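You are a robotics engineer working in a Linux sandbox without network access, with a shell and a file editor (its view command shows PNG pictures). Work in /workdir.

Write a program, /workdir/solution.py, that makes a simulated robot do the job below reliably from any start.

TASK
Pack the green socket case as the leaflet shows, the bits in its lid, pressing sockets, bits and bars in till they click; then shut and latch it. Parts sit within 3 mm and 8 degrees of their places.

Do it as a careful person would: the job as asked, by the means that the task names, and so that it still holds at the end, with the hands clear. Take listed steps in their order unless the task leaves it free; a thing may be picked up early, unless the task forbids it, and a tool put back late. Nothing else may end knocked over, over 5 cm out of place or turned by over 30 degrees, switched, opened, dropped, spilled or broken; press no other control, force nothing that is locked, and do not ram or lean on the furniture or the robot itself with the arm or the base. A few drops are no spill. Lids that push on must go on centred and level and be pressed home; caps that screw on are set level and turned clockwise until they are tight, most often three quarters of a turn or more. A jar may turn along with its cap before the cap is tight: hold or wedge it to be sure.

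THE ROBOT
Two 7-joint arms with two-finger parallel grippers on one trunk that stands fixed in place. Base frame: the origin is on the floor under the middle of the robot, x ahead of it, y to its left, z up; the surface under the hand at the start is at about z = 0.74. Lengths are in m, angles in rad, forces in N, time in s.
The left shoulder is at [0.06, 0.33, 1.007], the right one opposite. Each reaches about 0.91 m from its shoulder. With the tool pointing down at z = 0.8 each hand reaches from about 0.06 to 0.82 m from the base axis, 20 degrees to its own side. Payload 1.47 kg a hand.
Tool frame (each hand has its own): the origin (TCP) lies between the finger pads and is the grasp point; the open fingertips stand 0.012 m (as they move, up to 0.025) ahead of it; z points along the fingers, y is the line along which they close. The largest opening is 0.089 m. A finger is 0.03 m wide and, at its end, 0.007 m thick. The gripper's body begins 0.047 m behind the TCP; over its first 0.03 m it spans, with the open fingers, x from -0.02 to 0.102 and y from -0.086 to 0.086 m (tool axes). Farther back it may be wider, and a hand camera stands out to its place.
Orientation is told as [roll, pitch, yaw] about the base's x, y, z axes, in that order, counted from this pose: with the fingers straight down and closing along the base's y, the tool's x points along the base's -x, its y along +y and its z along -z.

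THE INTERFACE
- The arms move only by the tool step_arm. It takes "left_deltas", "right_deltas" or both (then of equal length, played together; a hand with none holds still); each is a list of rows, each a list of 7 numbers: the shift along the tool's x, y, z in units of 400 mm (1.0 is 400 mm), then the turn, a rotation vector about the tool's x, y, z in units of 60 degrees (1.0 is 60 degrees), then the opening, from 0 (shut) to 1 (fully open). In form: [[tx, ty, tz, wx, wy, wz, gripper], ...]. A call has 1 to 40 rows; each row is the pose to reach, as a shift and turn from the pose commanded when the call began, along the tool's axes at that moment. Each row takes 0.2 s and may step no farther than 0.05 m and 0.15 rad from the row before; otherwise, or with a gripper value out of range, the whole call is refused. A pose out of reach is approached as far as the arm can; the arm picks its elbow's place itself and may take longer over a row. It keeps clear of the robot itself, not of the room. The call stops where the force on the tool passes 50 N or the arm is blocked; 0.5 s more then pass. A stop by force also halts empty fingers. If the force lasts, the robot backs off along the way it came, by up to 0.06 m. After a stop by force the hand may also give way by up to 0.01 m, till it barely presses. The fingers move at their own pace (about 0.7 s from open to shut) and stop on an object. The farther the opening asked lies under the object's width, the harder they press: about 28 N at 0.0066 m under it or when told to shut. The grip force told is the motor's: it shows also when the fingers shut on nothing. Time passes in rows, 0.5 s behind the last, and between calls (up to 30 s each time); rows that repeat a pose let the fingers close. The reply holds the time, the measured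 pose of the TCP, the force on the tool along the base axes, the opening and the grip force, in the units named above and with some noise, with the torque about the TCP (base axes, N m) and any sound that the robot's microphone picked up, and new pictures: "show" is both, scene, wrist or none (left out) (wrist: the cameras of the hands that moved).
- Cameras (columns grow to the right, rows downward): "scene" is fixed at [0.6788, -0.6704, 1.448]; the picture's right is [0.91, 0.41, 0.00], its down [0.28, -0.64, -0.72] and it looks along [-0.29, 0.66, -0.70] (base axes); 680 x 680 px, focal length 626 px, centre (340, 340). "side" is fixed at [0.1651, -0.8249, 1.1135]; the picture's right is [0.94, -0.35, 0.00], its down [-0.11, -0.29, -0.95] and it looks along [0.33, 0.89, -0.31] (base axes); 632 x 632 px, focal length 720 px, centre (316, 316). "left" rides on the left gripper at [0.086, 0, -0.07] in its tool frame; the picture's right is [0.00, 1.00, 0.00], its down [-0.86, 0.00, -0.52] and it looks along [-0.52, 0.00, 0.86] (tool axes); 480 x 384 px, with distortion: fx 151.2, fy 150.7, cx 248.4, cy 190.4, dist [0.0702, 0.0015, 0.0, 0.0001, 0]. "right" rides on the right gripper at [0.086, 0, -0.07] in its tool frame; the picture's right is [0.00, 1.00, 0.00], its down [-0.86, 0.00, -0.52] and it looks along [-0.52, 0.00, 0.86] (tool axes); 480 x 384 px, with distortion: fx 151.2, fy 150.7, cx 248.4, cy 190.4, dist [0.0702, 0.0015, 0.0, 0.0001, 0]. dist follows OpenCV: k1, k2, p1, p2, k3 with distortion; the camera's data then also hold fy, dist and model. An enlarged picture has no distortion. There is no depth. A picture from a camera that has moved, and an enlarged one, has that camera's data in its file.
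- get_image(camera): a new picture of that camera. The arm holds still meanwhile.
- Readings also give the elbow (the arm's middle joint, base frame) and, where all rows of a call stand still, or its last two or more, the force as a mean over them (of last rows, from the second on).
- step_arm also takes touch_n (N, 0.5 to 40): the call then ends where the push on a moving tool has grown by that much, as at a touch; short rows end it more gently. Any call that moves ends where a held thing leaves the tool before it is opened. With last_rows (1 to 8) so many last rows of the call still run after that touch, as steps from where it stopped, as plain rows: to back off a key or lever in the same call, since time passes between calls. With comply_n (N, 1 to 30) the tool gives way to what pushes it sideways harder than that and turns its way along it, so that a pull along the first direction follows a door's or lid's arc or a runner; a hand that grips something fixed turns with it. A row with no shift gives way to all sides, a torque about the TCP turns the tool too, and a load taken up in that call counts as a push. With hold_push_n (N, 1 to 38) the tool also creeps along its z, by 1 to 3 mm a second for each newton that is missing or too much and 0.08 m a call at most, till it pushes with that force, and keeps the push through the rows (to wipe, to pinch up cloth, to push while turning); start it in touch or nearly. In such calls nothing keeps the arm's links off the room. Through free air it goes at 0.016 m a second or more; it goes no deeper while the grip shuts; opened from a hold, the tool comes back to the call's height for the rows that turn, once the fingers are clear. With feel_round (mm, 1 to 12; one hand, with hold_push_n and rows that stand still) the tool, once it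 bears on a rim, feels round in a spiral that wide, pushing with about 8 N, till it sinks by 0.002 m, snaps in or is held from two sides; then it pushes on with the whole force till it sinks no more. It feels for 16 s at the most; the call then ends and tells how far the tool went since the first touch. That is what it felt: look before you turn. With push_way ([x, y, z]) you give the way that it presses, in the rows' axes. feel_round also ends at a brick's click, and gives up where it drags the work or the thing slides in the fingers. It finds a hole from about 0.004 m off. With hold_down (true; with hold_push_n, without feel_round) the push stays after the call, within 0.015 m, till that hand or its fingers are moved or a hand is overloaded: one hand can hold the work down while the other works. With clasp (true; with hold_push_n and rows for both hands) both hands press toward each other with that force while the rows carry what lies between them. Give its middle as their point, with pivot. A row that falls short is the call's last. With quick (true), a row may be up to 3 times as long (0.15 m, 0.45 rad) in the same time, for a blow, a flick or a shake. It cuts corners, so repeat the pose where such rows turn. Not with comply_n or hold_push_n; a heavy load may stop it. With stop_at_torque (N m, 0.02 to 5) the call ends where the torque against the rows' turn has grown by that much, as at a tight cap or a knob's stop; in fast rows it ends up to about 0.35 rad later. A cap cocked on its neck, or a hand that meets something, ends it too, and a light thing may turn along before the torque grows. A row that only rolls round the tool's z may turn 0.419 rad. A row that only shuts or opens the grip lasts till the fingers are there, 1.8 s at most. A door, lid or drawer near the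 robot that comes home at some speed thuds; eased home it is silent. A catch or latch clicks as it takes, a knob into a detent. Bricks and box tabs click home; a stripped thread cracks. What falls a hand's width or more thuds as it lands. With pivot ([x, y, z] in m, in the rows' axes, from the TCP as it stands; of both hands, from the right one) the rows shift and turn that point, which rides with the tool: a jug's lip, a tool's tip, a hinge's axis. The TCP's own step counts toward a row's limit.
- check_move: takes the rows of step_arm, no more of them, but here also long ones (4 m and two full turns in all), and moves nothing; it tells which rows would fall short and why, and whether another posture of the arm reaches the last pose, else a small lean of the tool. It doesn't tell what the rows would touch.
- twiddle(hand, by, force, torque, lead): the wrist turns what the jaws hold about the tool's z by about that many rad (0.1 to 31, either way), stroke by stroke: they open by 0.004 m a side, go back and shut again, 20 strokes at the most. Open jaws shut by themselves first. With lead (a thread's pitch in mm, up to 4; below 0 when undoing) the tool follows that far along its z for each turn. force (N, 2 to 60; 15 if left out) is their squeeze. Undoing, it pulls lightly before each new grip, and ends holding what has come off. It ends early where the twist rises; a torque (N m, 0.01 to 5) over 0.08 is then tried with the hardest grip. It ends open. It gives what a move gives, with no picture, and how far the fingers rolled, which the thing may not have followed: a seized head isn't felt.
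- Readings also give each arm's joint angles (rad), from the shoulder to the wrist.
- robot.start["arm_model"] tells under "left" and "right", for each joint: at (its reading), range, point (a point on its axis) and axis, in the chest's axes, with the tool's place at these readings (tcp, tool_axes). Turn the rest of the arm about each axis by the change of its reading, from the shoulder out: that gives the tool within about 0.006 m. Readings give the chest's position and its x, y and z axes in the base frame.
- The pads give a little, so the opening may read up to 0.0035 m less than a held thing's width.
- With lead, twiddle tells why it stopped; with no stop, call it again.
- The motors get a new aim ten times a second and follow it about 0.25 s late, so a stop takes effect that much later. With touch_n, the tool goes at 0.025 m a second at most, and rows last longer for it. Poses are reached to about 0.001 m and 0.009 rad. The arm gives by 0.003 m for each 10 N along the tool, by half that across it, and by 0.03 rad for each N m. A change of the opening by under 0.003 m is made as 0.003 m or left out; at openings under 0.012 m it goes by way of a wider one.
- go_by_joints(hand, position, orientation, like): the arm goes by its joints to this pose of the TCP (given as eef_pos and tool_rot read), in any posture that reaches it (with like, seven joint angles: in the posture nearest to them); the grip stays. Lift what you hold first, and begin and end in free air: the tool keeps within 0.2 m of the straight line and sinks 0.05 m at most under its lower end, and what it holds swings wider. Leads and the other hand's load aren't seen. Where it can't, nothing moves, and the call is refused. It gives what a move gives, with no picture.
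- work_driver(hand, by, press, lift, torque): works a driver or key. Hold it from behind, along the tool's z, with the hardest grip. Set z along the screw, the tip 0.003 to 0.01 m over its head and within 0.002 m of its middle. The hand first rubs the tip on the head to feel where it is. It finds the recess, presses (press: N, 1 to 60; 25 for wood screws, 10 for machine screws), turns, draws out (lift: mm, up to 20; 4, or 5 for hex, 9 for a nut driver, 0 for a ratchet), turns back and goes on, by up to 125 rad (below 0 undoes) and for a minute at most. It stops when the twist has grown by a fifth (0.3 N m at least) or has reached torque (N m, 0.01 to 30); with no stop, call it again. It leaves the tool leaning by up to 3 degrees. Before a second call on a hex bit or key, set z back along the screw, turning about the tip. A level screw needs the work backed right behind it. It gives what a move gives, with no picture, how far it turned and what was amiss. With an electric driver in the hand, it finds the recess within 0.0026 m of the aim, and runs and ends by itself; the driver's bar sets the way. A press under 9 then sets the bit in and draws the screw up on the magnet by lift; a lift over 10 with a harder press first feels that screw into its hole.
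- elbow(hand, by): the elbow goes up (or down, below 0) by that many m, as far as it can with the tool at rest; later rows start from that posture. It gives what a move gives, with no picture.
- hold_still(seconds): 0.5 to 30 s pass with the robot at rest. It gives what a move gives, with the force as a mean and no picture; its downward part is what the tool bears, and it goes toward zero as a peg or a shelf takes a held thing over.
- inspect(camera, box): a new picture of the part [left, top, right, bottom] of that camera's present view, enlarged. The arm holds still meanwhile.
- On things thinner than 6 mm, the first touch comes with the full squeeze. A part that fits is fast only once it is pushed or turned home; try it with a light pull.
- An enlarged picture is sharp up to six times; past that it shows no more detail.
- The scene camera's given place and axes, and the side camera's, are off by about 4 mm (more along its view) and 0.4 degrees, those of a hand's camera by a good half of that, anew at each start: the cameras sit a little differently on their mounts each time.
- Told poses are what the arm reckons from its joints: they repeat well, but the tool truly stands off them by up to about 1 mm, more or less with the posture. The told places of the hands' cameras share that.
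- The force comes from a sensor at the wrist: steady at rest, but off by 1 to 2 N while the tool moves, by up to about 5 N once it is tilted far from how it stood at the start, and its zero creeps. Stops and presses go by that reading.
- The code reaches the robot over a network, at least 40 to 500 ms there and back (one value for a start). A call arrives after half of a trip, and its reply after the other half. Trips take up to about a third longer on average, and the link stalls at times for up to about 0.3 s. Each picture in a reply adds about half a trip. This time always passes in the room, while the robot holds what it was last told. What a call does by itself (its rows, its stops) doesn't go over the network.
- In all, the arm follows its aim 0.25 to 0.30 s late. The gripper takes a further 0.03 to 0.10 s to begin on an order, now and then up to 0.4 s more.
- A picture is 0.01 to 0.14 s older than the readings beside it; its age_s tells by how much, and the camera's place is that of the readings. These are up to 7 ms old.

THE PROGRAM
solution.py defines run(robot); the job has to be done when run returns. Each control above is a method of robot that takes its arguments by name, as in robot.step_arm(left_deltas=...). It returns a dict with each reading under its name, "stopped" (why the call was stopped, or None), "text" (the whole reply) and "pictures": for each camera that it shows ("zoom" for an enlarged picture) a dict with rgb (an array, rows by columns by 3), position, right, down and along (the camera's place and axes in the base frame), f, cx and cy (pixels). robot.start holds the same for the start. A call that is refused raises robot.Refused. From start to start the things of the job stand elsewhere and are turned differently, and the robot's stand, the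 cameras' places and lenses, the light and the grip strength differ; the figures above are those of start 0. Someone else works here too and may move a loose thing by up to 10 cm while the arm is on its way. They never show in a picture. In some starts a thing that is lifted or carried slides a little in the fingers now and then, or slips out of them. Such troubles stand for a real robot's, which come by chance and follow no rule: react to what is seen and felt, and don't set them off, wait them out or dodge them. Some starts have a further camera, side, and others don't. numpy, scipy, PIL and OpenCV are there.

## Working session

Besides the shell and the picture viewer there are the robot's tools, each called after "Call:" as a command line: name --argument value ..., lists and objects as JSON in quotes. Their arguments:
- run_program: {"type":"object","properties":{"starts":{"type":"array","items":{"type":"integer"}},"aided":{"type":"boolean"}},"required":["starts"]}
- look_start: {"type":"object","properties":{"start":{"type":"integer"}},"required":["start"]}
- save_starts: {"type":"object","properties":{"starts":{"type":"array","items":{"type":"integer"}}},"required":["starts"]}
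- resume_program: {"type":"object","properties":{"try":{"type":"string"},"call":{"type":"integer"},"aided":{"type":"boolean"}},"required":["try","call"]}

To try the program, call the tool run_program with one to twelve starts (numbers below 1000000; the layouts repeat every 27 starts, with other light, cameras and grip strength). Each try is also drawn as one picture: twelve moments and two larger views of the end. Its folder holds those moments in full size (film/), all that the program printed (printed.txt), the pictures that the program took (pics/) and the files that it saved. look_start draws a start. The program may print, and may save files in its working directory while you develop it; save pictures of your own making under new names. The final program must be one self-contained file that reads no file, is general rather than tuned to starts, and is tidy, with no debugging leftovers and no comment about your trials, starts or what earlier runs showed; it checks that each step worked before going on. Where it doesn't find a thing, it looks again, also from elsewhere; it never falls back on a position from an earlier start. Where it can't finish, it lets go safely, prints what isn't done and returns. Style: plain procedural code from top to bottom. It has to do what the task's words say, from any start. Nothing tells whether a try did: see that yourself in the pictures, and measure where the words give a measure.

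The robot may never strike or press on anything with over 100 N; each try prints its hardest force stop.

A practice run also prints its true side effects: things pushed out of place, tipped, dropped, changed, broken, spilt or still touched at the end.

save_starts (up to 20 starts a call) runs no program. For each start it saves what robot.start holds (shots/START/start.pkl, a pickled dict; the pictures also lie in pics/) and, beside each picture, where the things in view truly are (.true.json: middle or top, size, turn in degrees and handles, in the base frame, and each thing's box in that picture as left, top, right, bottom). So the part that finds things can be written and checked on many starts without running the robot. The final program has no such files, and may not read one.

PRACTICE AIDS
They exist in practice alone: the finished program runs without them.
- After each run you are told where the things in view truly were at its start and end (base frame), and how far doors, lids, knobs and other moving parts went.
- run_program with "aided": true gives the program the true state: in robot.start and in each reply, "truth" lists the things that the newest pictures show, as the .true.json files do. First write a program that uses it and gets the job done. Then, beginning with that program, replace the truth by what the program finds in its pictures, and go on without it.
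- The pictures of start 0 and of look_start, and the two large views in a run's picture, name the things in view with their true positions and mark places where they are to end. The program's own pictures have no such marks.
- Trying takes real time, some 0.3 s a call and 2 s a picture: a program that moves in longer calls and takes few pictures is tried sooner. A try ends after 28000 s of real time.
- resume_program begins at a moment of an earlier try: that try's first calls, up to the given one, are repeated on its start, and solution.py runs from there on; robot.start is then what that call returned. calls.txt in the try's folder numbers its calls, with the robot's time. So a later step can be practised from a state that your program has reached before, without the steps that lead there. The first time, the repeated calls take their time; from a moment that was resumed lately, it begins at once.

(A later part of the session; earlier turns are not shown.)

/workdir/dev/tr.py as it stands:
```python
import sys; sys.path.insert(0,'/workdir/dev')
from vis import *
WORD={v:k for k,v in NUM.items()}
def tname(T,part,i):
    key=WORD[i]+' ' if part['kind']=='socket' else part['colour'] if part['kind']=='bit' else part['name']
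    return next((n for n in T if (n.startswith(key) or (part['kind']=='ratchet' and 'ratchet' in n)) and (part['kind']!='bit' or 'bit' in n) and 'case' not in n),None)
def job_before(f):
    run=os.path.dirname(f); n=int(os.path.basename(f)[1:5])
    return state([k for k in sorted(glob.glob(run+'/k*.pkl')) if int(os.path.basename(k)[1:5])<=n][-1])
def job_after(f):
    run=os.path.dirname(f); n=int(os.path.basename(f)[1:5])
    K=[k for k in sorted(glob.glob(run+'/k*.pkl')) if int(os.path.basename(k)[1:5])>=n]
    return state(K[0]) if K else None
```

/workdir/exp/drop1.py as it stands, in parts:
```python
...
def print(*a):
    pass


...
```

Call:
run_program --starts '[229,230,231,232,233,234,235,236,237,238]'

```text
start 229: the program ran to its end; ended at 1839 s after 1082 calls; force stops 1, the hardest at 50 N; side effects: none; picture: runs/032_start229/film.png
truly, at the start (base frame, m): green socket case middle [0.464, -0.053, 0.753], turned -101.0 degrees; large ratchet middle [0.621, -0.325, 0.753], turned -97.0 degrees; ten millimetre socket middle [0.724, 0.172, 0.748], turned 142.0 degrees; eleven millimetre socket middle [0.589, 0.234, 0.749], turned 120.0 degrees; twelve millimetre socket middle [0.639, 0.206, 0.749], turned 158.0 degrees; thirteen millimetre socket middle [0.589, 0.285, 0.75], turned 80.0 degrees; fourteen millimetre socket middle [0.327, -0.123, 0.75], turned 36.0 degrees; fifteen millimetre socket middle [0.533, 0.144, 0.751], turned -79.0 degrees; seventeen millimetre socket middle [0.335, 0.043, 0.752], turned -80.0 degrees; nineteen millimetre socket middle [0.521, 0.275, 0.755], turned 21.0 degrees; red bit socket middle [0.746, -0.15, 0.749], turned 134.0 degrees; orange bit socket middle [0.386, -0.47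, 0.749], turned 79.0 degrees; yellow bit socket middle [0.543, -0.427, 0.749], turned -58.0 degrees; green bit socket middle [0.44, -0.312, 0.749], turned 174.0 degrees; blue bit socket middle [0.38, -0.373, 0.749], turned -41.0 degrees; purple bit socket middle [0.505, -0.336, 0.749], turned 84.0 degrees
truly, at the end (base frame, m): green socket case middle [0.461, -0.053, 0.753], turned -101.0 degrees; large ratchet middle [0.415, -0.05, 0.759], turned -101.0 degrees; ten millimetre socket middle [0.529, 0.046, 0.76], turned -93.0 degrees; eleven millimetre socket middle [0.524, 0.016, 0.76], turned -114.0 degrees; twelve millimetre socket middle [0.518, -0.014, 0.76], turned -19.0 degrees; thirteen millimetre socket middle [0.512, -0.044, 0.76], turned -96.0 degrees; fourteen millimetre socket middle [0.506, -0.074, 0.76], turned 131.0 degrees; fifteen millimetre socket middle [0.5, -0.105, 0.76], turned 105.0 degrees; seventeen millimetre socket middle [0.494, -0.136, 0.76], turned 142.0 degrees; nineteen millimetre socket middle [0.488, -0.167, 0.76], turned 24.0 degrees; red bit socket middle [0.482, 0.05, 0.777], turned 80.0 degrees; orange bit socket middle [0.475, 0.016, 0.777], turned 77.0 degrees; yellow bit socket middle [0.469, -0.018, 0.777], turned 80.0 degrees; green bit socket middle [0.462, -0.053, 0.777], turned 78.0 degrees; blue bit socket middle [0.455, -0.087, 0.777], turned 79.0 degrees; purple bit socket middle [0.449, -0.122, 0.777], turned 80.0 degrees
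Setback with the 14 mm socket: it has slipped out of the fingers
Setback with the ratchet: it has slipped out of the fingers
Setback with the orange bit: it has slipped out of the fingers
Setback with the blue bit: it has slipped out of the fingers
The case is packed, shut and latched.

start 230: the program ran to its end; ended at 1586 s after 1070 calls; force stops 2, the hardest at 50 N; side effects: none; picture: runs/032_start230/film.png
truly, at the start (base frame, m): green socket case middle [0.508, 0.04, 0.753], turned -93.0 degrees; large ratchet middle [0.677, -0.262, 0.753], turned -94.0 degrees; ten millimetre socket middle [0.383, 0.049, 0.748], turned -120.0 degrees; eleven millimetre socket middle [0.572, 0.331, 0.749], turned 137.0 degrees; twelve millimetre socket middle [0.546, 0.269, 0.749], turned -133.0 degrees; thirteen millimetre socket middle [0.622, 0.243, 0.75], turned 93.0 degrees; fourteen millimetre socket middle [0.629, 0.369, 0.75], turned 89.0 degrees; fifteen millimetre socket middle [0.392, 0.214, 0.751], turned 11.0 degrees; seventeen millimetre socket middle [0.75, 0.231, 0.752], turned 129.0 degrees; nineteen millimetre socket middle [0.461, 0.266, 0.755], turned -12.0 degrees; red bit socket middle [0.547, -0.345, 0.749], turned -78.0 degrees; orange bit socket middle [0.524, -0.166, 0.749], turned -3.0 degrees; yellow bit socket middle [0.408, -0.29, 0.749], turned -104.0 degrees; green bit socket middle [0.579, -0.273, 0.749], turned 9.0 degrees; blue bit socket middle [0.398, -0.152, 0.749], turned 23.0 degrees; purple bit socket middle [0.502, -0.249, 0.749], turned -152.0 degrees
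truly, at the end (base frame, m): green socket case middle [0.507, 0.04, 0.753], turned -93.0 degrees; large ratchet middle [0.461, 0.037, 0.759], turned -93.0 degrees; ten millimetre socket middle [0.561, 0.147, 0.76], turned 57.0 degrees; eleven millimetre socket middle [0.56, 0.117, 0.76], turned -74.0 degrees; twelve millimetre socket middle [0.558, 0.087, 0.76], turned 44.0 degrees; thirteen millimetre socket middle [0.556, 0.056, 0.76], turned -88.0 degrees; fourteen millimetre socket middle [0.555, 0.025, 0.76], turned -93.0 degrees; fifteen millimetre socket middle [0.553, -0.006, 0.76], turned 160.0 degrees; seventeen millimetre socket middle [0.552, -0.038, 0.76], turned -82.0 degrees; nineteen millimetre socket middle [0.55, -0.069, 0.76], turned -15.0 degrees; red bit socket middle [0.514, 0.145, 0.777], turned 87.0 degrees; orange bit socket middle [0.512, 0.11, 0.777], turned 87.0 degrees; yellow bit socket middle [0.51, 0.075, 0.777], turned 86.0 degrees; green bit socket middle [0.509, 0.04, 0.777], turned 86.0 degrees; blue bit socket middle [0.507, 0.005, 0.777], turned 86.0 degrees; purple bit socket middle [0.505, -0.03, 0.777], turned 86.0 degrees
Setback with the blue bit: the fingers did not close on the blue bit
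The case is packed, shut and latched.

start 231: the program ran to its end; ended at 1108 s after 839 calls; force stops 0; side effects: none; picture: runs/032_start231/film.png
truly, at the start (base frame, m): green socket case middle [0.465, 0.115, 0.753], turned -96.0 degrees; large ratchet middle [0.602, -0.164, 0.753], turned -94.0 degrees; ten millimetre socket middle [0.565, 0.291, 0.748], turned 87.0 degrees; eleven millimetre socket middle [0.503, 0.327, 0.749], turned -21.0 degrees; twelve millimetre socket middle [0.491, 0.383, 0.749], turned 43.0 degrees; thirteen millimetre socket middle [0.439, 0.482, 0.75], turned 144.0 degrees; fourteen millimetre socket middle [0.366, 0.292, 0.75], turned -24.0 degrees; fifteen millimetre socket middle [0.721, 0.315, 0.751], turned -132.0 degrees; seventeen millimetre socket middle [0.437, 0.376, 0.752], turned 173.0 degrees; nineteen millimetre socket middle [0.347, 0.449, 0.755], turned 93.0 degrees; red bit socket middle [0.514, -0.266, 0.749], turned -27.0 degrees; orange bit socket middle [0.363, -0.082, 0.749], turned 79.0 degrees; yellow bit socket middle [0.337, 0.015, 0.749], turned -8.0 degrees; green bit socket middle [0.44, -0.234, 0.749], turned -60.0 degrees; blue bit socket middle [0.418, -0.129, 0.749], turned 104.0 degrees; purple bit socket middle [0.352, -0.207, 0.749], turned -159.0 degrees
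truly, at the end (base frame, m): green socket case middle [0.461, 0.115, 0.753], turned -96.0 degrees; large ratchet middle [0.416, 0.114, 0.759], turned -96.0 degrees; ten millimetre socket middle [0.521, 0.22, 0.76], turned -100.0 degrees; eleven millimetre socket middle [0.517, 0.19, 0.76], turned 94.0 degrees; twelve millimetre socket middle [0.514, 0.159, 0.76], turned -113.0 degrees; thirteen millimetre socket middle [0.511, 0.129, 0.76], turned -103.0 degrees; fourteen millimetre socket middle [0.508, 0.098, 0.76], turned 90.0 degrees; fifteen millimetre socket middle [0.505, 0.067, 0.76], turned 41.0 degrees; seventeen millimetre socket middle [0.502, 0.035, 0.761], turned 49.0 degrees; nineteen millimetre socket middle [0.499, 0.004, 0.76], turned 86.0 degrees; red bit socket middle [0.473, 0.219, 0.777], turned 85.0 degrees; orange bit socket middle [0.47, 0.185, 0.777], turned 86.0 degrees; yellow bit socket middle [0.466, 0.15, 0.777], turned 86.0 degrees; green bit socket middle [0.463, 0.115, 0.777], turned 84.0 degrees; blue bit socket middle [0.459, 0.08, 0.777], turned 85.0 degrees; purple bit socket middle [0.456, 0.045, 0.777], turned 84.0 degrees
The case is packed, shut and latched.

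start 232: the program ran to its end; ended at 1235 s after 871 calls; force stops 2, the hardest at 50 N; side effects: none; picture: runs/032_start232/film.png
truly, at the start (base frame, m): green socket case middle [0.439, -0.05, 0.753], turned -90.0 degrees; large ratchet middle [0.595, -0.37, 0.753], turned -86.0 degrees; ten millimetre socket middle [0.388, 0.183, 0.748], turned 90.0 degrees; eleven millimetre socket middle [0.594, 0.107, 0.749], turned 80.0 degrees; twelve millimetre socket middle [0.71, 0.058, 0.749], turned -24.0 degrees; thirteen millimetre socket middle [0.523, 0.318, 0.75], turned 113.0 degrees; fourteen millimetre socket middle [0.747, 0.155, 0.75], turned 169.0 degrees; fifteen millimetre socket middle [0.498, 0.179, 0.751], turned -168.0 degrees; seventeen millimetre socket middle [0.563, 0.164, 0.752], turned 117.0 degrees; nineteen millimetre socket middle [0.483, 0.122, 0.755], turned 165.0 degrees; red bit socket middle [0.367, -0.465, 0.749], turned 60.0 degrees; orange bit socket middle [0.481, -0.447, 0.749], turned 87.0 degrees; yellow bit socket middle [0.558, -0.218, 0.749], turned 83.0 degrees; green bit socket middle [0.424, -0.24, 0.749], turned 113.0 degrees; blue bit socket middle [0.344, -0.247, 0.749], turned -140.0 degrees; purple bit socket middle [0.456, -0.31, 0.749], turned 70.0 degrees
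truly, at the end (base frame, m): green socket case middle [0.437, -0.05, 0.753], turned -90.0 degrees; large ratchet middle [0.391, -0.056, 0.759], turned -90.0 degrees; ten millimetre socket middle [0.485, 0.061, 0.76], turned -117.0 degrees; eleven millimetre socket middle [0.485, 0.03, 0.76], turned -99.0 degrees; twelve millimetre socket middle [0.485, 0.0, 0.76], turned 155.0 degrees; thirteen millimetre socket middle [0.485, -0.031, 0.76], turned -65.0 degrees; fourteen millimetre socket middle [0.485, -0.062, 0.76], turned -11.0 degrees; fifteen millimetre socket middle [0.485, -0.093, 0.76], turned 73.0 degrees; seventeen millimetre socket middle [0.485, -0.125, 0.76], turned -90.0 degrees; nineteen millimetre socket middle [0.485, -0.156, 0.76], turned 164.0 degrees; red bit socket middle [0.438, 0.055, 0.777], turned 90.0 degrees; orange bit socket middle [0.438, 0.02, 0.777], turned 90.0 degrees; yellow bit socket middle [0.438, -0.015, 0.777], turned 91.0 degrees; green bit socket middle [0.438, -0.05, 0.777], turned 91.0 degrees; blue bit socket middle [0.438, -0.085, 0.777], turned 90.0 degrees; purple bit socket middle [0.438, -0.12, 0.777], turned 90.0 degrees
The case is packed, shut and latched.

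start 233: the program ran to its end; ended at 1219 s after 939 calls; force stops 1, the hardest at 50 N; side effects: none; picture: runs/032_start233/film.png
truly, at the start (base frame, m): green socket case middle [0.437, -0.044, 0.753], turned -89.0 degrees; large ratchet middle [0.606, -0.338, 0.753], turned -84.0 degrees; ten millimetre socket middle [0.517, 0.196, 0.748], turned 97.0 degrees; eleven millimetre socket middle [0.332, -0.033, 0.749], turned 88.0 degrees; twelve millimetre socket middle [0.308, 0.007, 0.749], turned 53.0 degrees; thirteen millimetre socket middle [0.375, 0.211, 0.75], turned 20.0 degrees; fourteen millimetre socket middle [0.404, 0.148, 0.75], turned -54.0 degrees; fifteen millimetre socket middle [0.354, 0.161, 0.751], turned 6.0 degrees; seventeen millimetre socket middle [0.349, 0.328, 0.752], turned -156.0 degrees; nineteen millimetre socket middle [0.535, 0.315, 0.755], turned 132.0 degrees; red bit socket middle [0.462, -0.445, 0.749], turned 145.0 degrees; orange bit socket middle [0.523, -0.235, 0.749], turned -150.0 degrees; yellow bit socket middle [0.357, -0.227, 0.749], turned 90.0 degrees; green bit socket middle [0.478, -0.349, 0.749], turned -161.0 degrees; blue bit socket middle [0.373, -0.442, 0.749], turned -43.0 degrees; purple bit socket middle [0.431, -0.285, 0.749], turned 18.0 degrees
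truly, at the end (base frame, m): green socket case middle [0.43, -0.045, 0.753], turned -88.0 degrees; large ratchet middle [0.386, -0.052, 0.759], turned -88.0 degrees; ten millimetre socket middle [0.476, 0.066, 0.76], turned -80.0 degrees; eleven millimetre socket middle [0.477, 0.036, 0.76], turned -91.0 degrees; twelve millimetre socket middle [0.477, 0.005, 0.76], turned -128.0 degrees; thirteen millimetre socket middle [0.478, -0.026, 0.76], turned 178.0 degrees; fourteen millimetre socket middle [0.479, -0.057, 0.76], turned 128.0 degrees; fifteen millimetre socket middle [0.48, -0.088, 0.76], turned -173.0 degrees; seventeen millimetre socket middle [0.481, -0.119, 0.76], turned -35.0 degrees; nineteen millimetre socket middle [0.482, -0.151, 0.76], turned 135.0 degrees; red bit socket middle [0.429, 0.06, 0.777], turned 90.0 degrees; orange bit socket middle [0.43, 0.025, 0.777], turned 91.0 degrees; yellow bit socket middle [0.431, -0.01, 0.777], turned 90.0 degrees; green bit socket middle [0.432, -0.045, 0.777], turned 91.0 degrees; blue bit socket middle [0.433, -0.08, 0.777], turned 93.0 degrees; purple bit socket middle [0.434, -0.115, 0.777], turned 92.0 degrees
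Setback with the 11 mm socket: the 11 mm socket is not where it was
The case is packed, shut and latched.

start 234: the program ran to its end; ended at 1450 s after 1133 calls; force stops 1, the hardest at 73 N; side effects: none; picture: runs/032_start234/film.png
truly, at the start (base frame, m): green socket case middle [0.516, -0.043, 0.753], turned -87.0 degrees; large ratchet middle [0.628, -0.317, 0.753], turned -92.0 degrees; ten millimetre socket middle [0.617, 0.264, 0.748], turned -116.0 degrees; eleven millimetre socket middle [0.343, 0.275, 0.749], turned -54.0 degrees; twelve millimetre socket middle [0.439, 0.339, 0.749], turned -94.0 degrees; thirteen millimetre socket middle [0.468, 0.25, 0.75], turned -50.0 degrees; fourteen millimetre socket middle [0.465, 0.151, 0.75], turned 111.0 degrees; fifteen millimetre socket middle [0.376, 0.357, 0.751], turned -48.0 degrees; seventeen millimetre socket middle [0.418, 0.17, 0.752], turned -6.0 degrees; nineteen millimetre socket middle [0.39, 0.054, 0.755], turned 120.0 degrees; red bit socket middle [0.506, -0.464, 0.749], turned 110.0 degrees; orange bit socket middle [0.395, -0.436, 0.749], turned 25.0 degrees; yellow bit socket middle [0.318, -0.332, 0.749], turned -1.0 degrees; green bit socket middle [0.369, -0.245, 0.749], turned -172.0 degrees; blue bit socket middle [0.424, -0.232, 0.749], turned -54.0 degrees; purple bit socket middle [0.372, -0.351, 0.749], turned -1.0 degrees
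truly, at the end (base frame, m): green socket case middle [0.487, -0.045, 0.753], turned -87.0 degrees; large ratchet middle [0.442, -0.054, 0.759], turned -87.0 degrees; ten millimetre socket middle [0.529, 0.067, 0.76], turned 68.0 degrees; eleven millimetre socket middle [0.531, 0.037, 0.76], turned 160.0 degrees; twelve millimetre socket middle [0.532, 0.007, 0.76], turned 90.0 degrees; thirteen millimetre socket middle [0.534, -0.024, 0.76], turned 164.0 degrees; fourteen millimetre socket middle [0.536, -0.055, 0.76], turned -66.0 degrees; fifteen millimetre socket middle [0.538, -0.086, 0.76], turned 75.0 degrees; seventeen millimetre socket middle [0.539, -0.118, 0.76], turned -124.0 degrees; nineteen millimetre socket middle [0.541, -0.149, 0.76], turned 123.0 degrees; red bit socket middle [0.482, 0.06, 0.777], turned 94.0 degrees; orange bit socket middle [0.484, 0.025, 0.777], turned 93.0 degrees; yellow bit socket middle [0.486, -0.01, 0.777], turned 91.0 degrees; green bit socket middle [0.488, -0.045, 0.777], turned 92.0 degrees; blue bit socket middle [0.49, -0.08, 0.777], turned 93.0 degrees; purple bit socket middle [0.492, -0.115, 0.777], turned 93.0 degrees
Setback with the 12 mm socket: it has slipped out of the fingers
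Setback with the white bit: the right hand was stopped: stopped in row 1 (right hand): the force on the tool passed its limit at 73 N (the readings are from after the stop); the commanded pose is now the measured one
The case is packed, shut and latched.

start 235: the program ran to its end; ended at 1226 s after 867 calls; force stops 2, the hardest at 50 N; side effects: none; picture: runs/032_start235/film.png
truly, at the start (base frame, m): green socket case middle [0.429, -0.014, 0.753], turned -90.0 degrees; large ratchet middle [0.596, -0.372, 0.753], turned -94.0 degrees; ten millimetre socket middle [0.572, 0.158, 0.748], turned 160.0 degrees; eleven millimetre socket middle [0.407, 0.198, 0.749], turned 70.0 degrees; twelve millimetre socket middle [0.466, 0.24, 0.749], turned -29.0 degrees; thirteen millimetre socket middle [0.324, 0.269, 0.75], turned 177.0 degrees; fourteen millimetre socket middle [0.686, 0.241, 0.75], turned 19.0 degrees; fifteen millimetre socket middle [0.57, 0.34, 0.751], turned 61.0 degrees; seventeen millimetre socket middle [0.585, 0.205, 0.752], turned 72.0 degrees; nineteen millimetre socket middle [0.48, 0.191, 0.755], turned -123.0 degrees; red bit socket middle [0.524, -0.391, 0.749], turned 84.0 degrees; orange bit socket middle [0.58, -0.188, 0.749], turned 89.0 degrees; yellow bit socket middle [0.338, -0.206, 0.749], turned 128.0 degrees; green bit socket middle [0.502, -0.26, 0.749], turned -9.0 degrees; blue bit socket middle [0.431, -0.457, 0.749], turned -135.0 degrees; purple bit socket middle [0.329, -0.446, 0.749], turned 72.0 degrees
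truly, at the end (base frame, m): green socket case middle [0.428, -0.014, 0.753], turned -90.0 degrees; large ratchet middle [0.382, -0.02, 0.759], turned -90.0 degrees; ten millimetre socket middle [0.477, 0.096, 0.76], turned -79.0 degrees; eleven millimetre socket middle [0.477, 0.066, 0.76], turned -109.0 degrees; twelve millimetre socket middle [0.476, 0.035, 0.76], turned 91.0 degrees; thirteen millimetre socket middle [0.476, 0.005, 0.761], turned -63.0 degrees; fourteen millimetre socket middle [0.476, -0.026, 0.76], turned -129.0 degrees; fifteen millimetre socket middle [0.476, -0.058, 0.76], turned -118.0 degrees; seventeen millimetre socket middle [0.476, -0.089, 0.76], turned -106.0 degrees; nineteen millimetre socket middle [0.476, -0.121, 0.76], turned -123.0 degrees; red bit socket middle [0.43, 0.091, 0.777], turned 89.0 degrees; orange bit socket middle [0.43, 0.056, 0.777], turned 90.0 degrees; yellow bit socket middle [0.429, 0.021, 0.777], turned 92.0 degrees; green bit socket middle [0.429, -0.014, 0.777], turned 90.0 degrees; blue bit socket middle [0.429, -0.049, 0.777], turned 90.0 degrees; purple bit socket middle [0.429, -0.084, 0.777], turned 91.0 degrees
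The case is packed, shut and latched.

start 236: the program ran to its end; ended at 1744 s after 1255 calls; force stops 0; side effects: none; picture: runs/032_start236/film.png
truly, at the start (base frame, m): green socket case middle [0.488, 0.0, 0.753], turned -90.0 degrees; large ratchet middle [0.652, -0.393, 0.753], turned -85.0 degrees; ten millimetre socket middle [0.598, 0.163, 0.748], turned 132.0 degrees; eleven millimetre socket middle [0.522, 0.402, 0.749], turned -72.0 degrees; twelve millimetre socket middle [0.489, 0.227, 0.749], turned 154.0 degrees; thirteen millimetre socket middle [0.428, 0.347, 0.75], turned -63.0 degrees; fourteen millimetre socket middle [0.716, 0.179, 0.75], turned -13.0 degrees; fifteen millimetre socket middle [0.772, 0.236, 0.751], turned -75.0 degrees; seventeen millimetre socket middle [0.386, 0.175, 0.752], turned -150.0 degrees; nineteen millimetre socket middle [0.521, 0.28, 0.755], turned 168.0 degrees; red bit socket middle [0.53, -0.276, 0.749], turned -122.0 degrees; orange bit socket middle [0.385, -0.084, 0.749], turned 6.0 degrees; yellow bit socket middle [0.459, -0.26, 0.749], turned -157.0 degrees; green bit socket middle [0.505, -0.382, 0.749], turned 42.0 degrees; blue bit socket middle [0.572, -0.194, 0.749], turned -1.0 degrees; purple bit socket middle [0.637, -0.165, 0.749], turned 111.0 degrees
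truly, at the end (base frame, m): green socket case middle [0.487, 0.0, 0.753], turned -90.0 degrees; large ratchet middle [0.442, -0.006, 0.759], turned -90.0 degrees; ten millimetre socket middle [0.536, 0.11, 0.76], turned 0.0 degrees; eleven millimetre socket middle [0.536, 0.08, 0.76], turned 111.0 degrees; twelve millimetre socket middle [0.536, 0.049, 0.76], turned -86.0 degrees; thirteen millimetre socket middle [0.536, 0.019, 0.76], turned 148.0 degrees; fourteen millimetre socket middle [0.536, -0.012, 0.76], turned 168.0 degrees; fifteen millimetre socket middle [0.536, -0.044, 0.76], turned 111.0 degrees; seventeen millimetre socket middle [0.536, -0.075, 0.76], turned 60.0 degrees; nineteen millimetre socket middle [0.536, -0.107, 0.76], turned 164.0 degrees; red bit socket middle [0.489, 0.105, 0.777], turned 90.0 degrees; orange bit socket middle [0.489, 0.07, 0.777], turned 90.0 degrees; yellow bit socket middle [0.489, 0.035, 0.777], turned 89.0 degrees; green bit socket middle [0.489, 0.0, 0.777], turned 90.0 degrees; blue bit socket middle [0.489, -0.035, 0.777], turned 90.0 degrees; purple bit socket middle [0.489, -0.07, 0.777], turned 89.0 degrees
Setback with the 10 mm socket: it has slipped out of the fingers
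Setback with the 10 mm socket: it has slipped out of the fingers
Setback with the 13 mm socket: it has slipped out of the fingers
Setback with the 15 mm socket: it has slipped out of the fingers
The case is packed, shut and latched.

start 237: the program ran to its end; ended at 1761 s after 1389 calls; force stops 0; side effects: none; picture: runs/032_start237/film.png
truly, at the start (base frame, m): green socket case middle [0.412, 0.062, 0.753], turned -82.0 degrees; large ratchet middle [0.611, -0.255, 0.753], turned 77.0 degrees; ten millimetre socket middle [0.519, 0.276, 0.748], turned -76.0 degrees; eleven millimetre socket middle [0.666, 0.167, 0.749], turned 100.0 degrees; twelve millimetre socket middle [0.722, 0.101, 0.749], turned 90.0 degrees; thirteen millimetre socket middle [0.517, 0.332, 0.75], turned -132.0 degrees; fourteen millimetre socket middle [0.461, 0.336, 0.75], turned 167.0 degrees; fifteen millimetre socket middle [0.387, 0.446, 0.751], turned -170.0 degrees; seventeen millimetre socket middle [0.653, 0.291, 0.752], turned 164.0 degrees; nineteen millimetre socket middle [0.76, 0.154, 0.755], turned 57.0 degrees; red bit socket middle [0.469, -0.132, 0.749], turned 159.0 degrees; orange bit socket middle [0.381, -0.321, 0.749], turned -56.0 degrees; yellow bit socket middle [0.375, -0.143, 0.749], turned -139.0 degrees; green bit socket middle [0.512, -0.347, 0.749], turned 77.0 degrees; blue bit socket middle [0.44, -0.219, 0.749], turned -126.0 degrees; purple bit socket middle [0.533, -0.144, 0.749], turned 38.0 degrees
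truly, at the end (base frame, m): green socket case middle [0.427, 0.147, 0.753], turned -80.0 degrees; large ratchet middle [0.383, 0.133, 0.759], turned -80.0 degrees; ten millimetre socket middle [0.456, 0.263, 0.76], turned 114.0 degrees; eleven millimetre socket middle [0.461, 0.233, 0.761], turned -71.0 degrees; twelve millimetre socket middle [0.466, 0.203, 0.76], turned -101.0 degrees; thirteen millimetre socket middle [0.471, 0.173, 0.76], turned 40.0 degrees; fourteen millimetre socket middle [0.477, 0.143, 0.76], turned -80.0 degrees; fifteen millimetre socket middle [0.482, 0.112, 0.76], turned -56.0 degrees; seventeen millimetre socket middle [0.487, 0.081, 0.76], turned -21.0 degrees; nineteen millimetre socket middle [0.493, 0.049, 0.76], turned 53.0 degrees; red bit socket middle [0.41, 0.25, 0.777], turned 100.0 degrees; orange bit socket middle [0.416, 0.216, 0.777], turned 100.0 degrees; yellow bit socket middle [0.422, 0.181, 0.777], turned 101.0 degrees; green bit socket middle [0.428, 0.147, 0.777], turned 99.0 degrees; blue bit socket middle [0.434, 0.112, 0.777], turned 100.0 degrees; purple bit socket middle [0.44, 0.078, 0.777], turned 100.0 degrees
Setback with the 12 mm socket: the fingers did not close on the 12 mm socket
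Setback with the red bit: the left hand was stopped: stopped in row 2 (left hand): the held thing left the tool; the commanded pose is now the measured one
Setback with the red bit: the case is not where it was
Setback in freeing the left hand: the left hand was stopped: stopped in row 3 (left hand): the held thing left the tool; the commanded pose is now the measured one
Setback in freeing the left hand: there is no bare table where the part was to be put down
Setback with the blue bit: the blue bit does not go into its seat
Setback with the lid: the latch flap is not between the fingers
The case is packed, shut and latched.

start 238: the program ran to its end; ended at 1686 s after 1357 calls; force stops 1, the hardest at 50 N; side effects: none; picture: runs/032_start238/film.png
truly, at the start (base frame, m): green socket case middle [0.448, -0.086, 0.753], turned -91.0 degrees; large ratchet middle [0.613, -0.428, 0.753], turned -89.0 degrees; ten millimetre socket middle [0.491, 0.216, 0.748], turned -115.0 degrees; eleven millimetre socket middle [0.325, 0.051, 0.749], turned -29.0 degrees; twelve millimetre socket middle [0.39, 0.121, 0.749], turned 16.0 degrees; thirteen millimetre socket middle [0.49, 0.098, 0.75], turned -100.0 degrees; fourteen millimetre socket middle [0.577, 0.227, 0.75], turned -76.0 degrees; fifteen millimetre socket middle [0.537, 0.128, 0.751], turned -115.0 degrees; seventeen millimetre socket middle [0.628, 0.23, 0.752], turned -174.0 degrees; nineteen millimetre socket middle [0.648, 0.088, 0.755], turned 168.0 degrees; red bit socket middle [0.49, -0.375, 0.749], turned -72.0 degrees; orange bit socket middle [0.338, -0.307, 0.749], turned -174.0 degrees; yellow bit socket middle [0.544, -0.296, 0.749], turned -43.0 degrees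; green bit socket middle [0.384, -0.422, 0.749], turned 39.0 degrees; blue bit socket middle [0.384, -0.297, 0.749], turned 154.0 degrees; purple bit socket middle [0.479, -0.287, 0.749], turned -150.0 degrees
truly, at the end (base frame, m): green socket case middle [0.442, -0.086, 0.753], turned -90.0 degrees; large ratchet middle [0.396, -0.091, 0.759], turned -90.0 degrees; ten millimetre socket middle [0.491, 0.024, 0.76], turned 62.0 degrees; eleven millimetre socket middle [0.491, -0.006, 0.76], turned 151.0 degrees; twelve millimetre socket middle [0.491, -0.037, 0.76], turned -167.0 degrees; thirteen millimetre socket middle [0.491, -0.068, 0.76], turned 80.0 degrees; fourteen millimetre socket middle [0.491, -0.099, 0.76], turned 102.0 degrees; fifteen millimetre socket middle [0.491, -0.13, 0.76], turned 63.0 degrees; seventeen millimetre socket middle [0.49, -0.161, 0.76], turned 67.0 degrees; nineteen millimetre socket middle [0.49, -0.193, 0.76], turned 168.0 degrees; red bit socket middle [0.444, 0.019, 0.777], turned 91.0 degrees; orange bit socket middle [0.444, -0.016, 0.777], turned 91.0 degrees; yellow bit socket middle [0.444, -0.051, 0.777], turned 88.0 degrees; green bit socket middle [0.444, -0.086, 0.777], turned 89.0 degrees; blue bit socket middle [0.444, -0.121, 0.777], turned 89.0 degrees; purple bit socket middle [0.443, -0.156, 0.777], turned 89.0 degrees
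Setback with the 13 mm socket: it has slipped out of the fingers
Setback with the 13 mm socket: it has slipped out of the fingers
Setback with the blue bit: the blue bit has not gone home
Setback with the blue bit: the right hand was stopped: stopped in row 1 (right hand): the held thing left the tool; the commanded pose is now the measured one
Setback with the blue bit: the blue bit is not where it was
Setback with the blue bit: it has slipped out of the fingers
Setback with the white bit: it has slipped out of the fingers
Setback with the lid: the latch flap is not between the fingers
The case is packed, shut and latched.
```

```bash
cd /workdir; cp -r src src_032; cat dev/sb.sh; dev/sb.sh 032_start234 "73 N" 14 6 170 | head -40
```

```text
#!/bin/bash
# sb.sh RUN PATTERN before [after] [width]: log lines round setbacks
grep -B$3 -A${4:-0} "!!!!!.*$2" runs/$1/log.txt | sed 's/^\[ *[0-9]*\] *//; s/ M ([^)]*)//; s/stops so far: [0-9]*, the hardest at [0-9]* N//; s/stopped in row \([0-9]*\) ([a-z]* hand):/row \1/; s/ mm socket//; s/ deg//' | if [ -z "$Q" ]; then sed 's/ q ([^)]*)//'; else cat; fi | cut -c1-${5:-150}
#973 t1247 r n1 (682.9 -138.7 792.4) (-177 0 -6) err (-0.4 0.6 0.4) F (-11.1 -0.6 3.4) w 17.2/0.0 g28  
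#974 t1248 r n6 (682.9 -138.9 792.5) (-177 0 -6) err (-0.4 0.4 17.5) F (-5.3 0.0 1.0) w 17.2/0.0 g28 {'touch_n': 3} row 1 TOUCH
contact white bit (-0.4 0.4 15.5)
#975 t1249 r n4 (680.3 -139.4 806.8) (-177 0 -8) err (-2.6 -0.5 -3.7) F (-4.3 0.6 -3.2) w 17.2/0.0 g28  
case (0.3 0.1 1.2) 0.1 0.57
held white bit (0.4 -0.1 -0.2) 0.5 0.67
#978 t1251 r n2 (684.4 -136.5 801.3) (-178 -1 -5) err (0.1 2.7 6.0) F (-30.1 -4.4 1.1) w 17.2/0.0 g28  
#979 t1252 r n1 (684.4 -136.3 801.3) (-178 -1 -5) err (0.1 2.9 6.0) F (-34.4 -5.1 -0.6) w 17.2/0.0 g28  
#980 t1253 r n1 (684.7 -136.7 800.6) (-177 -1 -5) err (0.4 2.5 5.3) F (-32.8 -4.2 1.1) w 17.2/0.0 g28  
#981 t1254 r n1 (684.8 -136.8 800.4) (-177 -1 -5) err (0.5 2.4 5.1) F (-33.9 -4.0 1.1) w 17.2/0.0 g28  
case (-0.4 -0.4 1.0) -0.1 0.53
held white bit (0.2 -0.0 0.0) 0.7 0.67
#984 t1255 r n1 (686.1 -138.0 798.6) (-177 -0 -4) err (2.7 1.7 3.4) F (-19.5 -0.1 8.6) w 17.2/0.0 g28  
#985 t1256 r n1 (684.6 -140.7 794.7) (-177 0 -5) err (1.2 -1.0 -0.5) F (-3.2 0.4 0.1) w 17.2/0.0 g28   | row 1 the force on the tool passed its limit at 73 N (the reading
!!!!! the right hand was stopped: row 1 the force on the tool passed its limit at 73 N (the readings are from after the stop); the commanded pose is now the measured one
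#986 t1257 l n1 (299.7 500.1 1029.9) (132 -0 -0) err (-0.3 0.1 -0.1) F (-0.4 0.0 0.6) w 0.0/0.0 g22  
#987 t1258 r n3 (684.9 -140.1 836.6) (-177 0 -5) err (0.3 0.6 1.6) F (-0.3 0.3 -1.0) w 17.2/0.0 g27  
#988 t1262 r n16 (560.5 -271.0 835.1) (-177 -0 -7) err (1.2 0.5 0.1) F (0.4 0.2 -0.1) w 17.2/0.0 g28  
held white bit (1.2 -0.1 0.0) 0.7 0.68
#990 t1263 r n3 (559.5 -271.0 799.0) (-177 0 -8) err (1.1 0.6 1.1) F (0.5 0.2 -0.6) w 17.2/0.0 g28  
#991 t1266 r n15 (559.9 -270.8 768.2) (-177 0 -8) err (1.5 0.8 12.3) F (0.8 0.4 -0.3) w 17.2/0.0 g28 {'touch_n': 3.5}  | row 13 TOUCH
```

```bash
cd /workdir && Q=1 dev/sb.sh 032_start234 "73 N" 40 0 170 | head -27; timeout 60 python3 - <<'E'
import sys; sys.path.insert(0,'/workdir/dev')
from tr import *
j=job_before('/workdir/runs/032_start234/d0973_x.pkl'); print(j['room'], j['case'][:3,3])
E
ls runs/032_start234 | grep -v pkl; ls runs/032_start234/film
```

```text
#949 t1220 r n1 (656.3 -105.4 789.6) (-177 -1 2) err (9.1 2.8 24.1) F (1.9 0.4 27.3) w 0.0/0.0 g22 q (0.17 0.76 0.25 1.49 -0.22 0.88 0.44)  heard: snap
#950 t1221 r n2 (656.2 -105.6 790.0) (-177 -0 0) err (-0.1 -0.2 0.4) F (0.0 0.5 2.4) w 0.0/0.0 g22 q (0.17 0.78 0.25 1.45 -0.22 0.93 0.43)  
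#951 t1223 r n4 (656.4 -106.0 834.5) (-177 -0 0) err (0.1 -0.6 -0.5) F (0.5 0.2 -0.3) w 0.0/0.0 g22 q (0.17 0.72 0.26 1.42 -0.20 1.02 0.42)  
===== purple bit clicked True
--- move white bit right (0 0) cost 0.3 seat
#952 t1224 r n1 (656.3 -105.8 864.7) (-177 -0 0) err (0.0 -0.4 -0.3) F (0.5 0.4 -0.2) w 0.0/0.0 g22 q (0.17 0.68 0.27 1.39 -0.18 1.09 0.41)  
#953 t1226 r n0 (378.8 -169.5 864.7) (-81 -0 0) err (-0.3 -0.2 -0.3) F (0.6 0.5 -0.2) w 0.0/0.0 g21 q (0.46 -0.22 0.01 2.60 0.01 0.77 -1.27)  
#954 t1228 r n2 (379.2 -169.2 835.0) (-81 -0 0) err (0.1 0.1 0.0) F (0.5 0.5 -0.2) w 28.7/29.3 g0 q (0.45 -0.14 0.01 2.62 0.01 0.66 -1.27)  
sight white bit (1.0 1.2 0.0) 0.9 0.67
#956 t1229 r n3 (380.0 -168.4 797.6) (-80 -0 -0) err (-0.1 -0.3 -1.0) F (0.3 0.1 -0.2) w 28.7/29.3 g0 q (0.45 -0.03 0.01 2.64 0.00 0.53 -1.28)  
#957 t1232 r n11 (380.2 -168.3 768.5) (-80 -0 0) err (0.1 -0.2 -0.1) F (0.5 0.2 -0.1) w 28.7/29.3 g0 q (0.45 0.07 0.02 2.65 0.00 0.43 -1.28) {'touch_n': 5} 
#958 t1233 r n1 (380.2 -168.4 768.5) (-80 -0 0) err (0.1 -0.3 -0.1) F (0.3 0.2 0.2) w 17.2/0.0 g28 q (0.45 0.07 0.02 2.65 0.00 0.43 -1.29)  
#959 t1235 r n5 (379.6 -168.6 835.2) (-80 -0 0) err (-0.5 -0.5 0.2) F (0.5 0.1 -0.6) w 17.2/0.0 g28 q (0.45 -0.14 0.02 2.62 0.01 0.66 -1.29)  
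#960 t1238 r n13 (677.2 -139.0 835.2) (-177 -0 1) err (0.2 0.1 0.2) F (0.6 0.5 -0.2) w 17.2/0.0 g28 q (0.42 0.74 -0.17 1.38 0.13 1.03 0.17)  
case (-1.0 -0.5 0.7) -0.1 0.53
held white bit (-0.5 0.1 0.2) 1.2 0.67
#963 t1240 r n3 (677.8 -140.4 795.8) (-177 -0 -1) err (0.6 -1.0 0.1) F (0.2 0.4 -0.3) w 17.2/0.0 g27 q (0.43 0.82 -0.19 1.36 0.17 1.00 0.15)  
#964 t1241 r n1 (676.9 -139.0 795.0) (-177 0 -1) err (-0.3 0.4 -0.7) F (0.4 0.3 -0.5) w 17.2/0.0 g28 q (0.43 0.82 -0.19 1.36 0.17 1.00 0.15)  
case (0.3 -0.3 0.6) -0.1 0.52
held white bit (-3.3 0.1 0.0) 5.9 0.64
#967 t1243 r n1 (682.3 -138.9 794.6) (-177 -0 -7) err (-0.4 0.5 -0.3) F (0.4 0.5 -0.7) w 17.2/0.0 g28 q (0.39 0.93 -0.17 1.14 0.18 1.20 0.15)  
case (-0.0 0.0 0.7) -0.1 0.52
held white bit (-0.4 0.0 0.0) 0.7 0.63
#970 t1245 r n1 (682.8 -138.2 793.2) (-177 0 -7) err (-0.5 1.1 1.2) F (-8.9 -0.8 2.4) w 17.2/0.0 g28 q (0.39 0.93 -0.17 1.14 0.18 1.19 0.15)  
#971 t1245 r n1 (683.0 -138.4 792.7) (-177 0 -6) err (-0.3 0.9 0.7) F (-10.5 -0.5 3.1) w 17.2/0.0 g27 q (0.40 0.93 -0.18 1.15 0.18 1.19 0.15)  
#972 t1246 r n1 (683.1 -138.6 792.3) (-177 0 -6) err (-0.2 0.7 0.3) F (-7.4 0.0 2.5) w 17.2/0.0 g28 q (0.40 0.93 -0.18 1.15 0.18 1.18 0.15)  
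#973 t1247 r n1 (682.9 -138.7 792.4) (-177 0 -6) err (-0.4 0.6 0.4) F (-11.1 -0.6 3.4) w 17.2/0.0 g28 q (0.40 0.93 -0.18 1.15 0.18 1.18 0.15)  
{'cloth': (array([ 0.32, -0.43,  0.74]), array([0.68, 0.33, 0.74])), 'wall': np.float64(0.8000000000000005), 'leaflet': (np.float64(0.6780000000000004), np.float64(-0.21799999999999953))} [ 0.51 -0.04  0.74]
calls.txt
film
film.png
log.txt
pics
printed.txt
solution.py
00_0s.png
01_78s.png
02_114s.png
03_164s.png
04_228s.png
05_353s.png
06_491s.png
07_678s.png
08_928s.png
09_1087s.png
10_1270s.png
11_1450s.png
```

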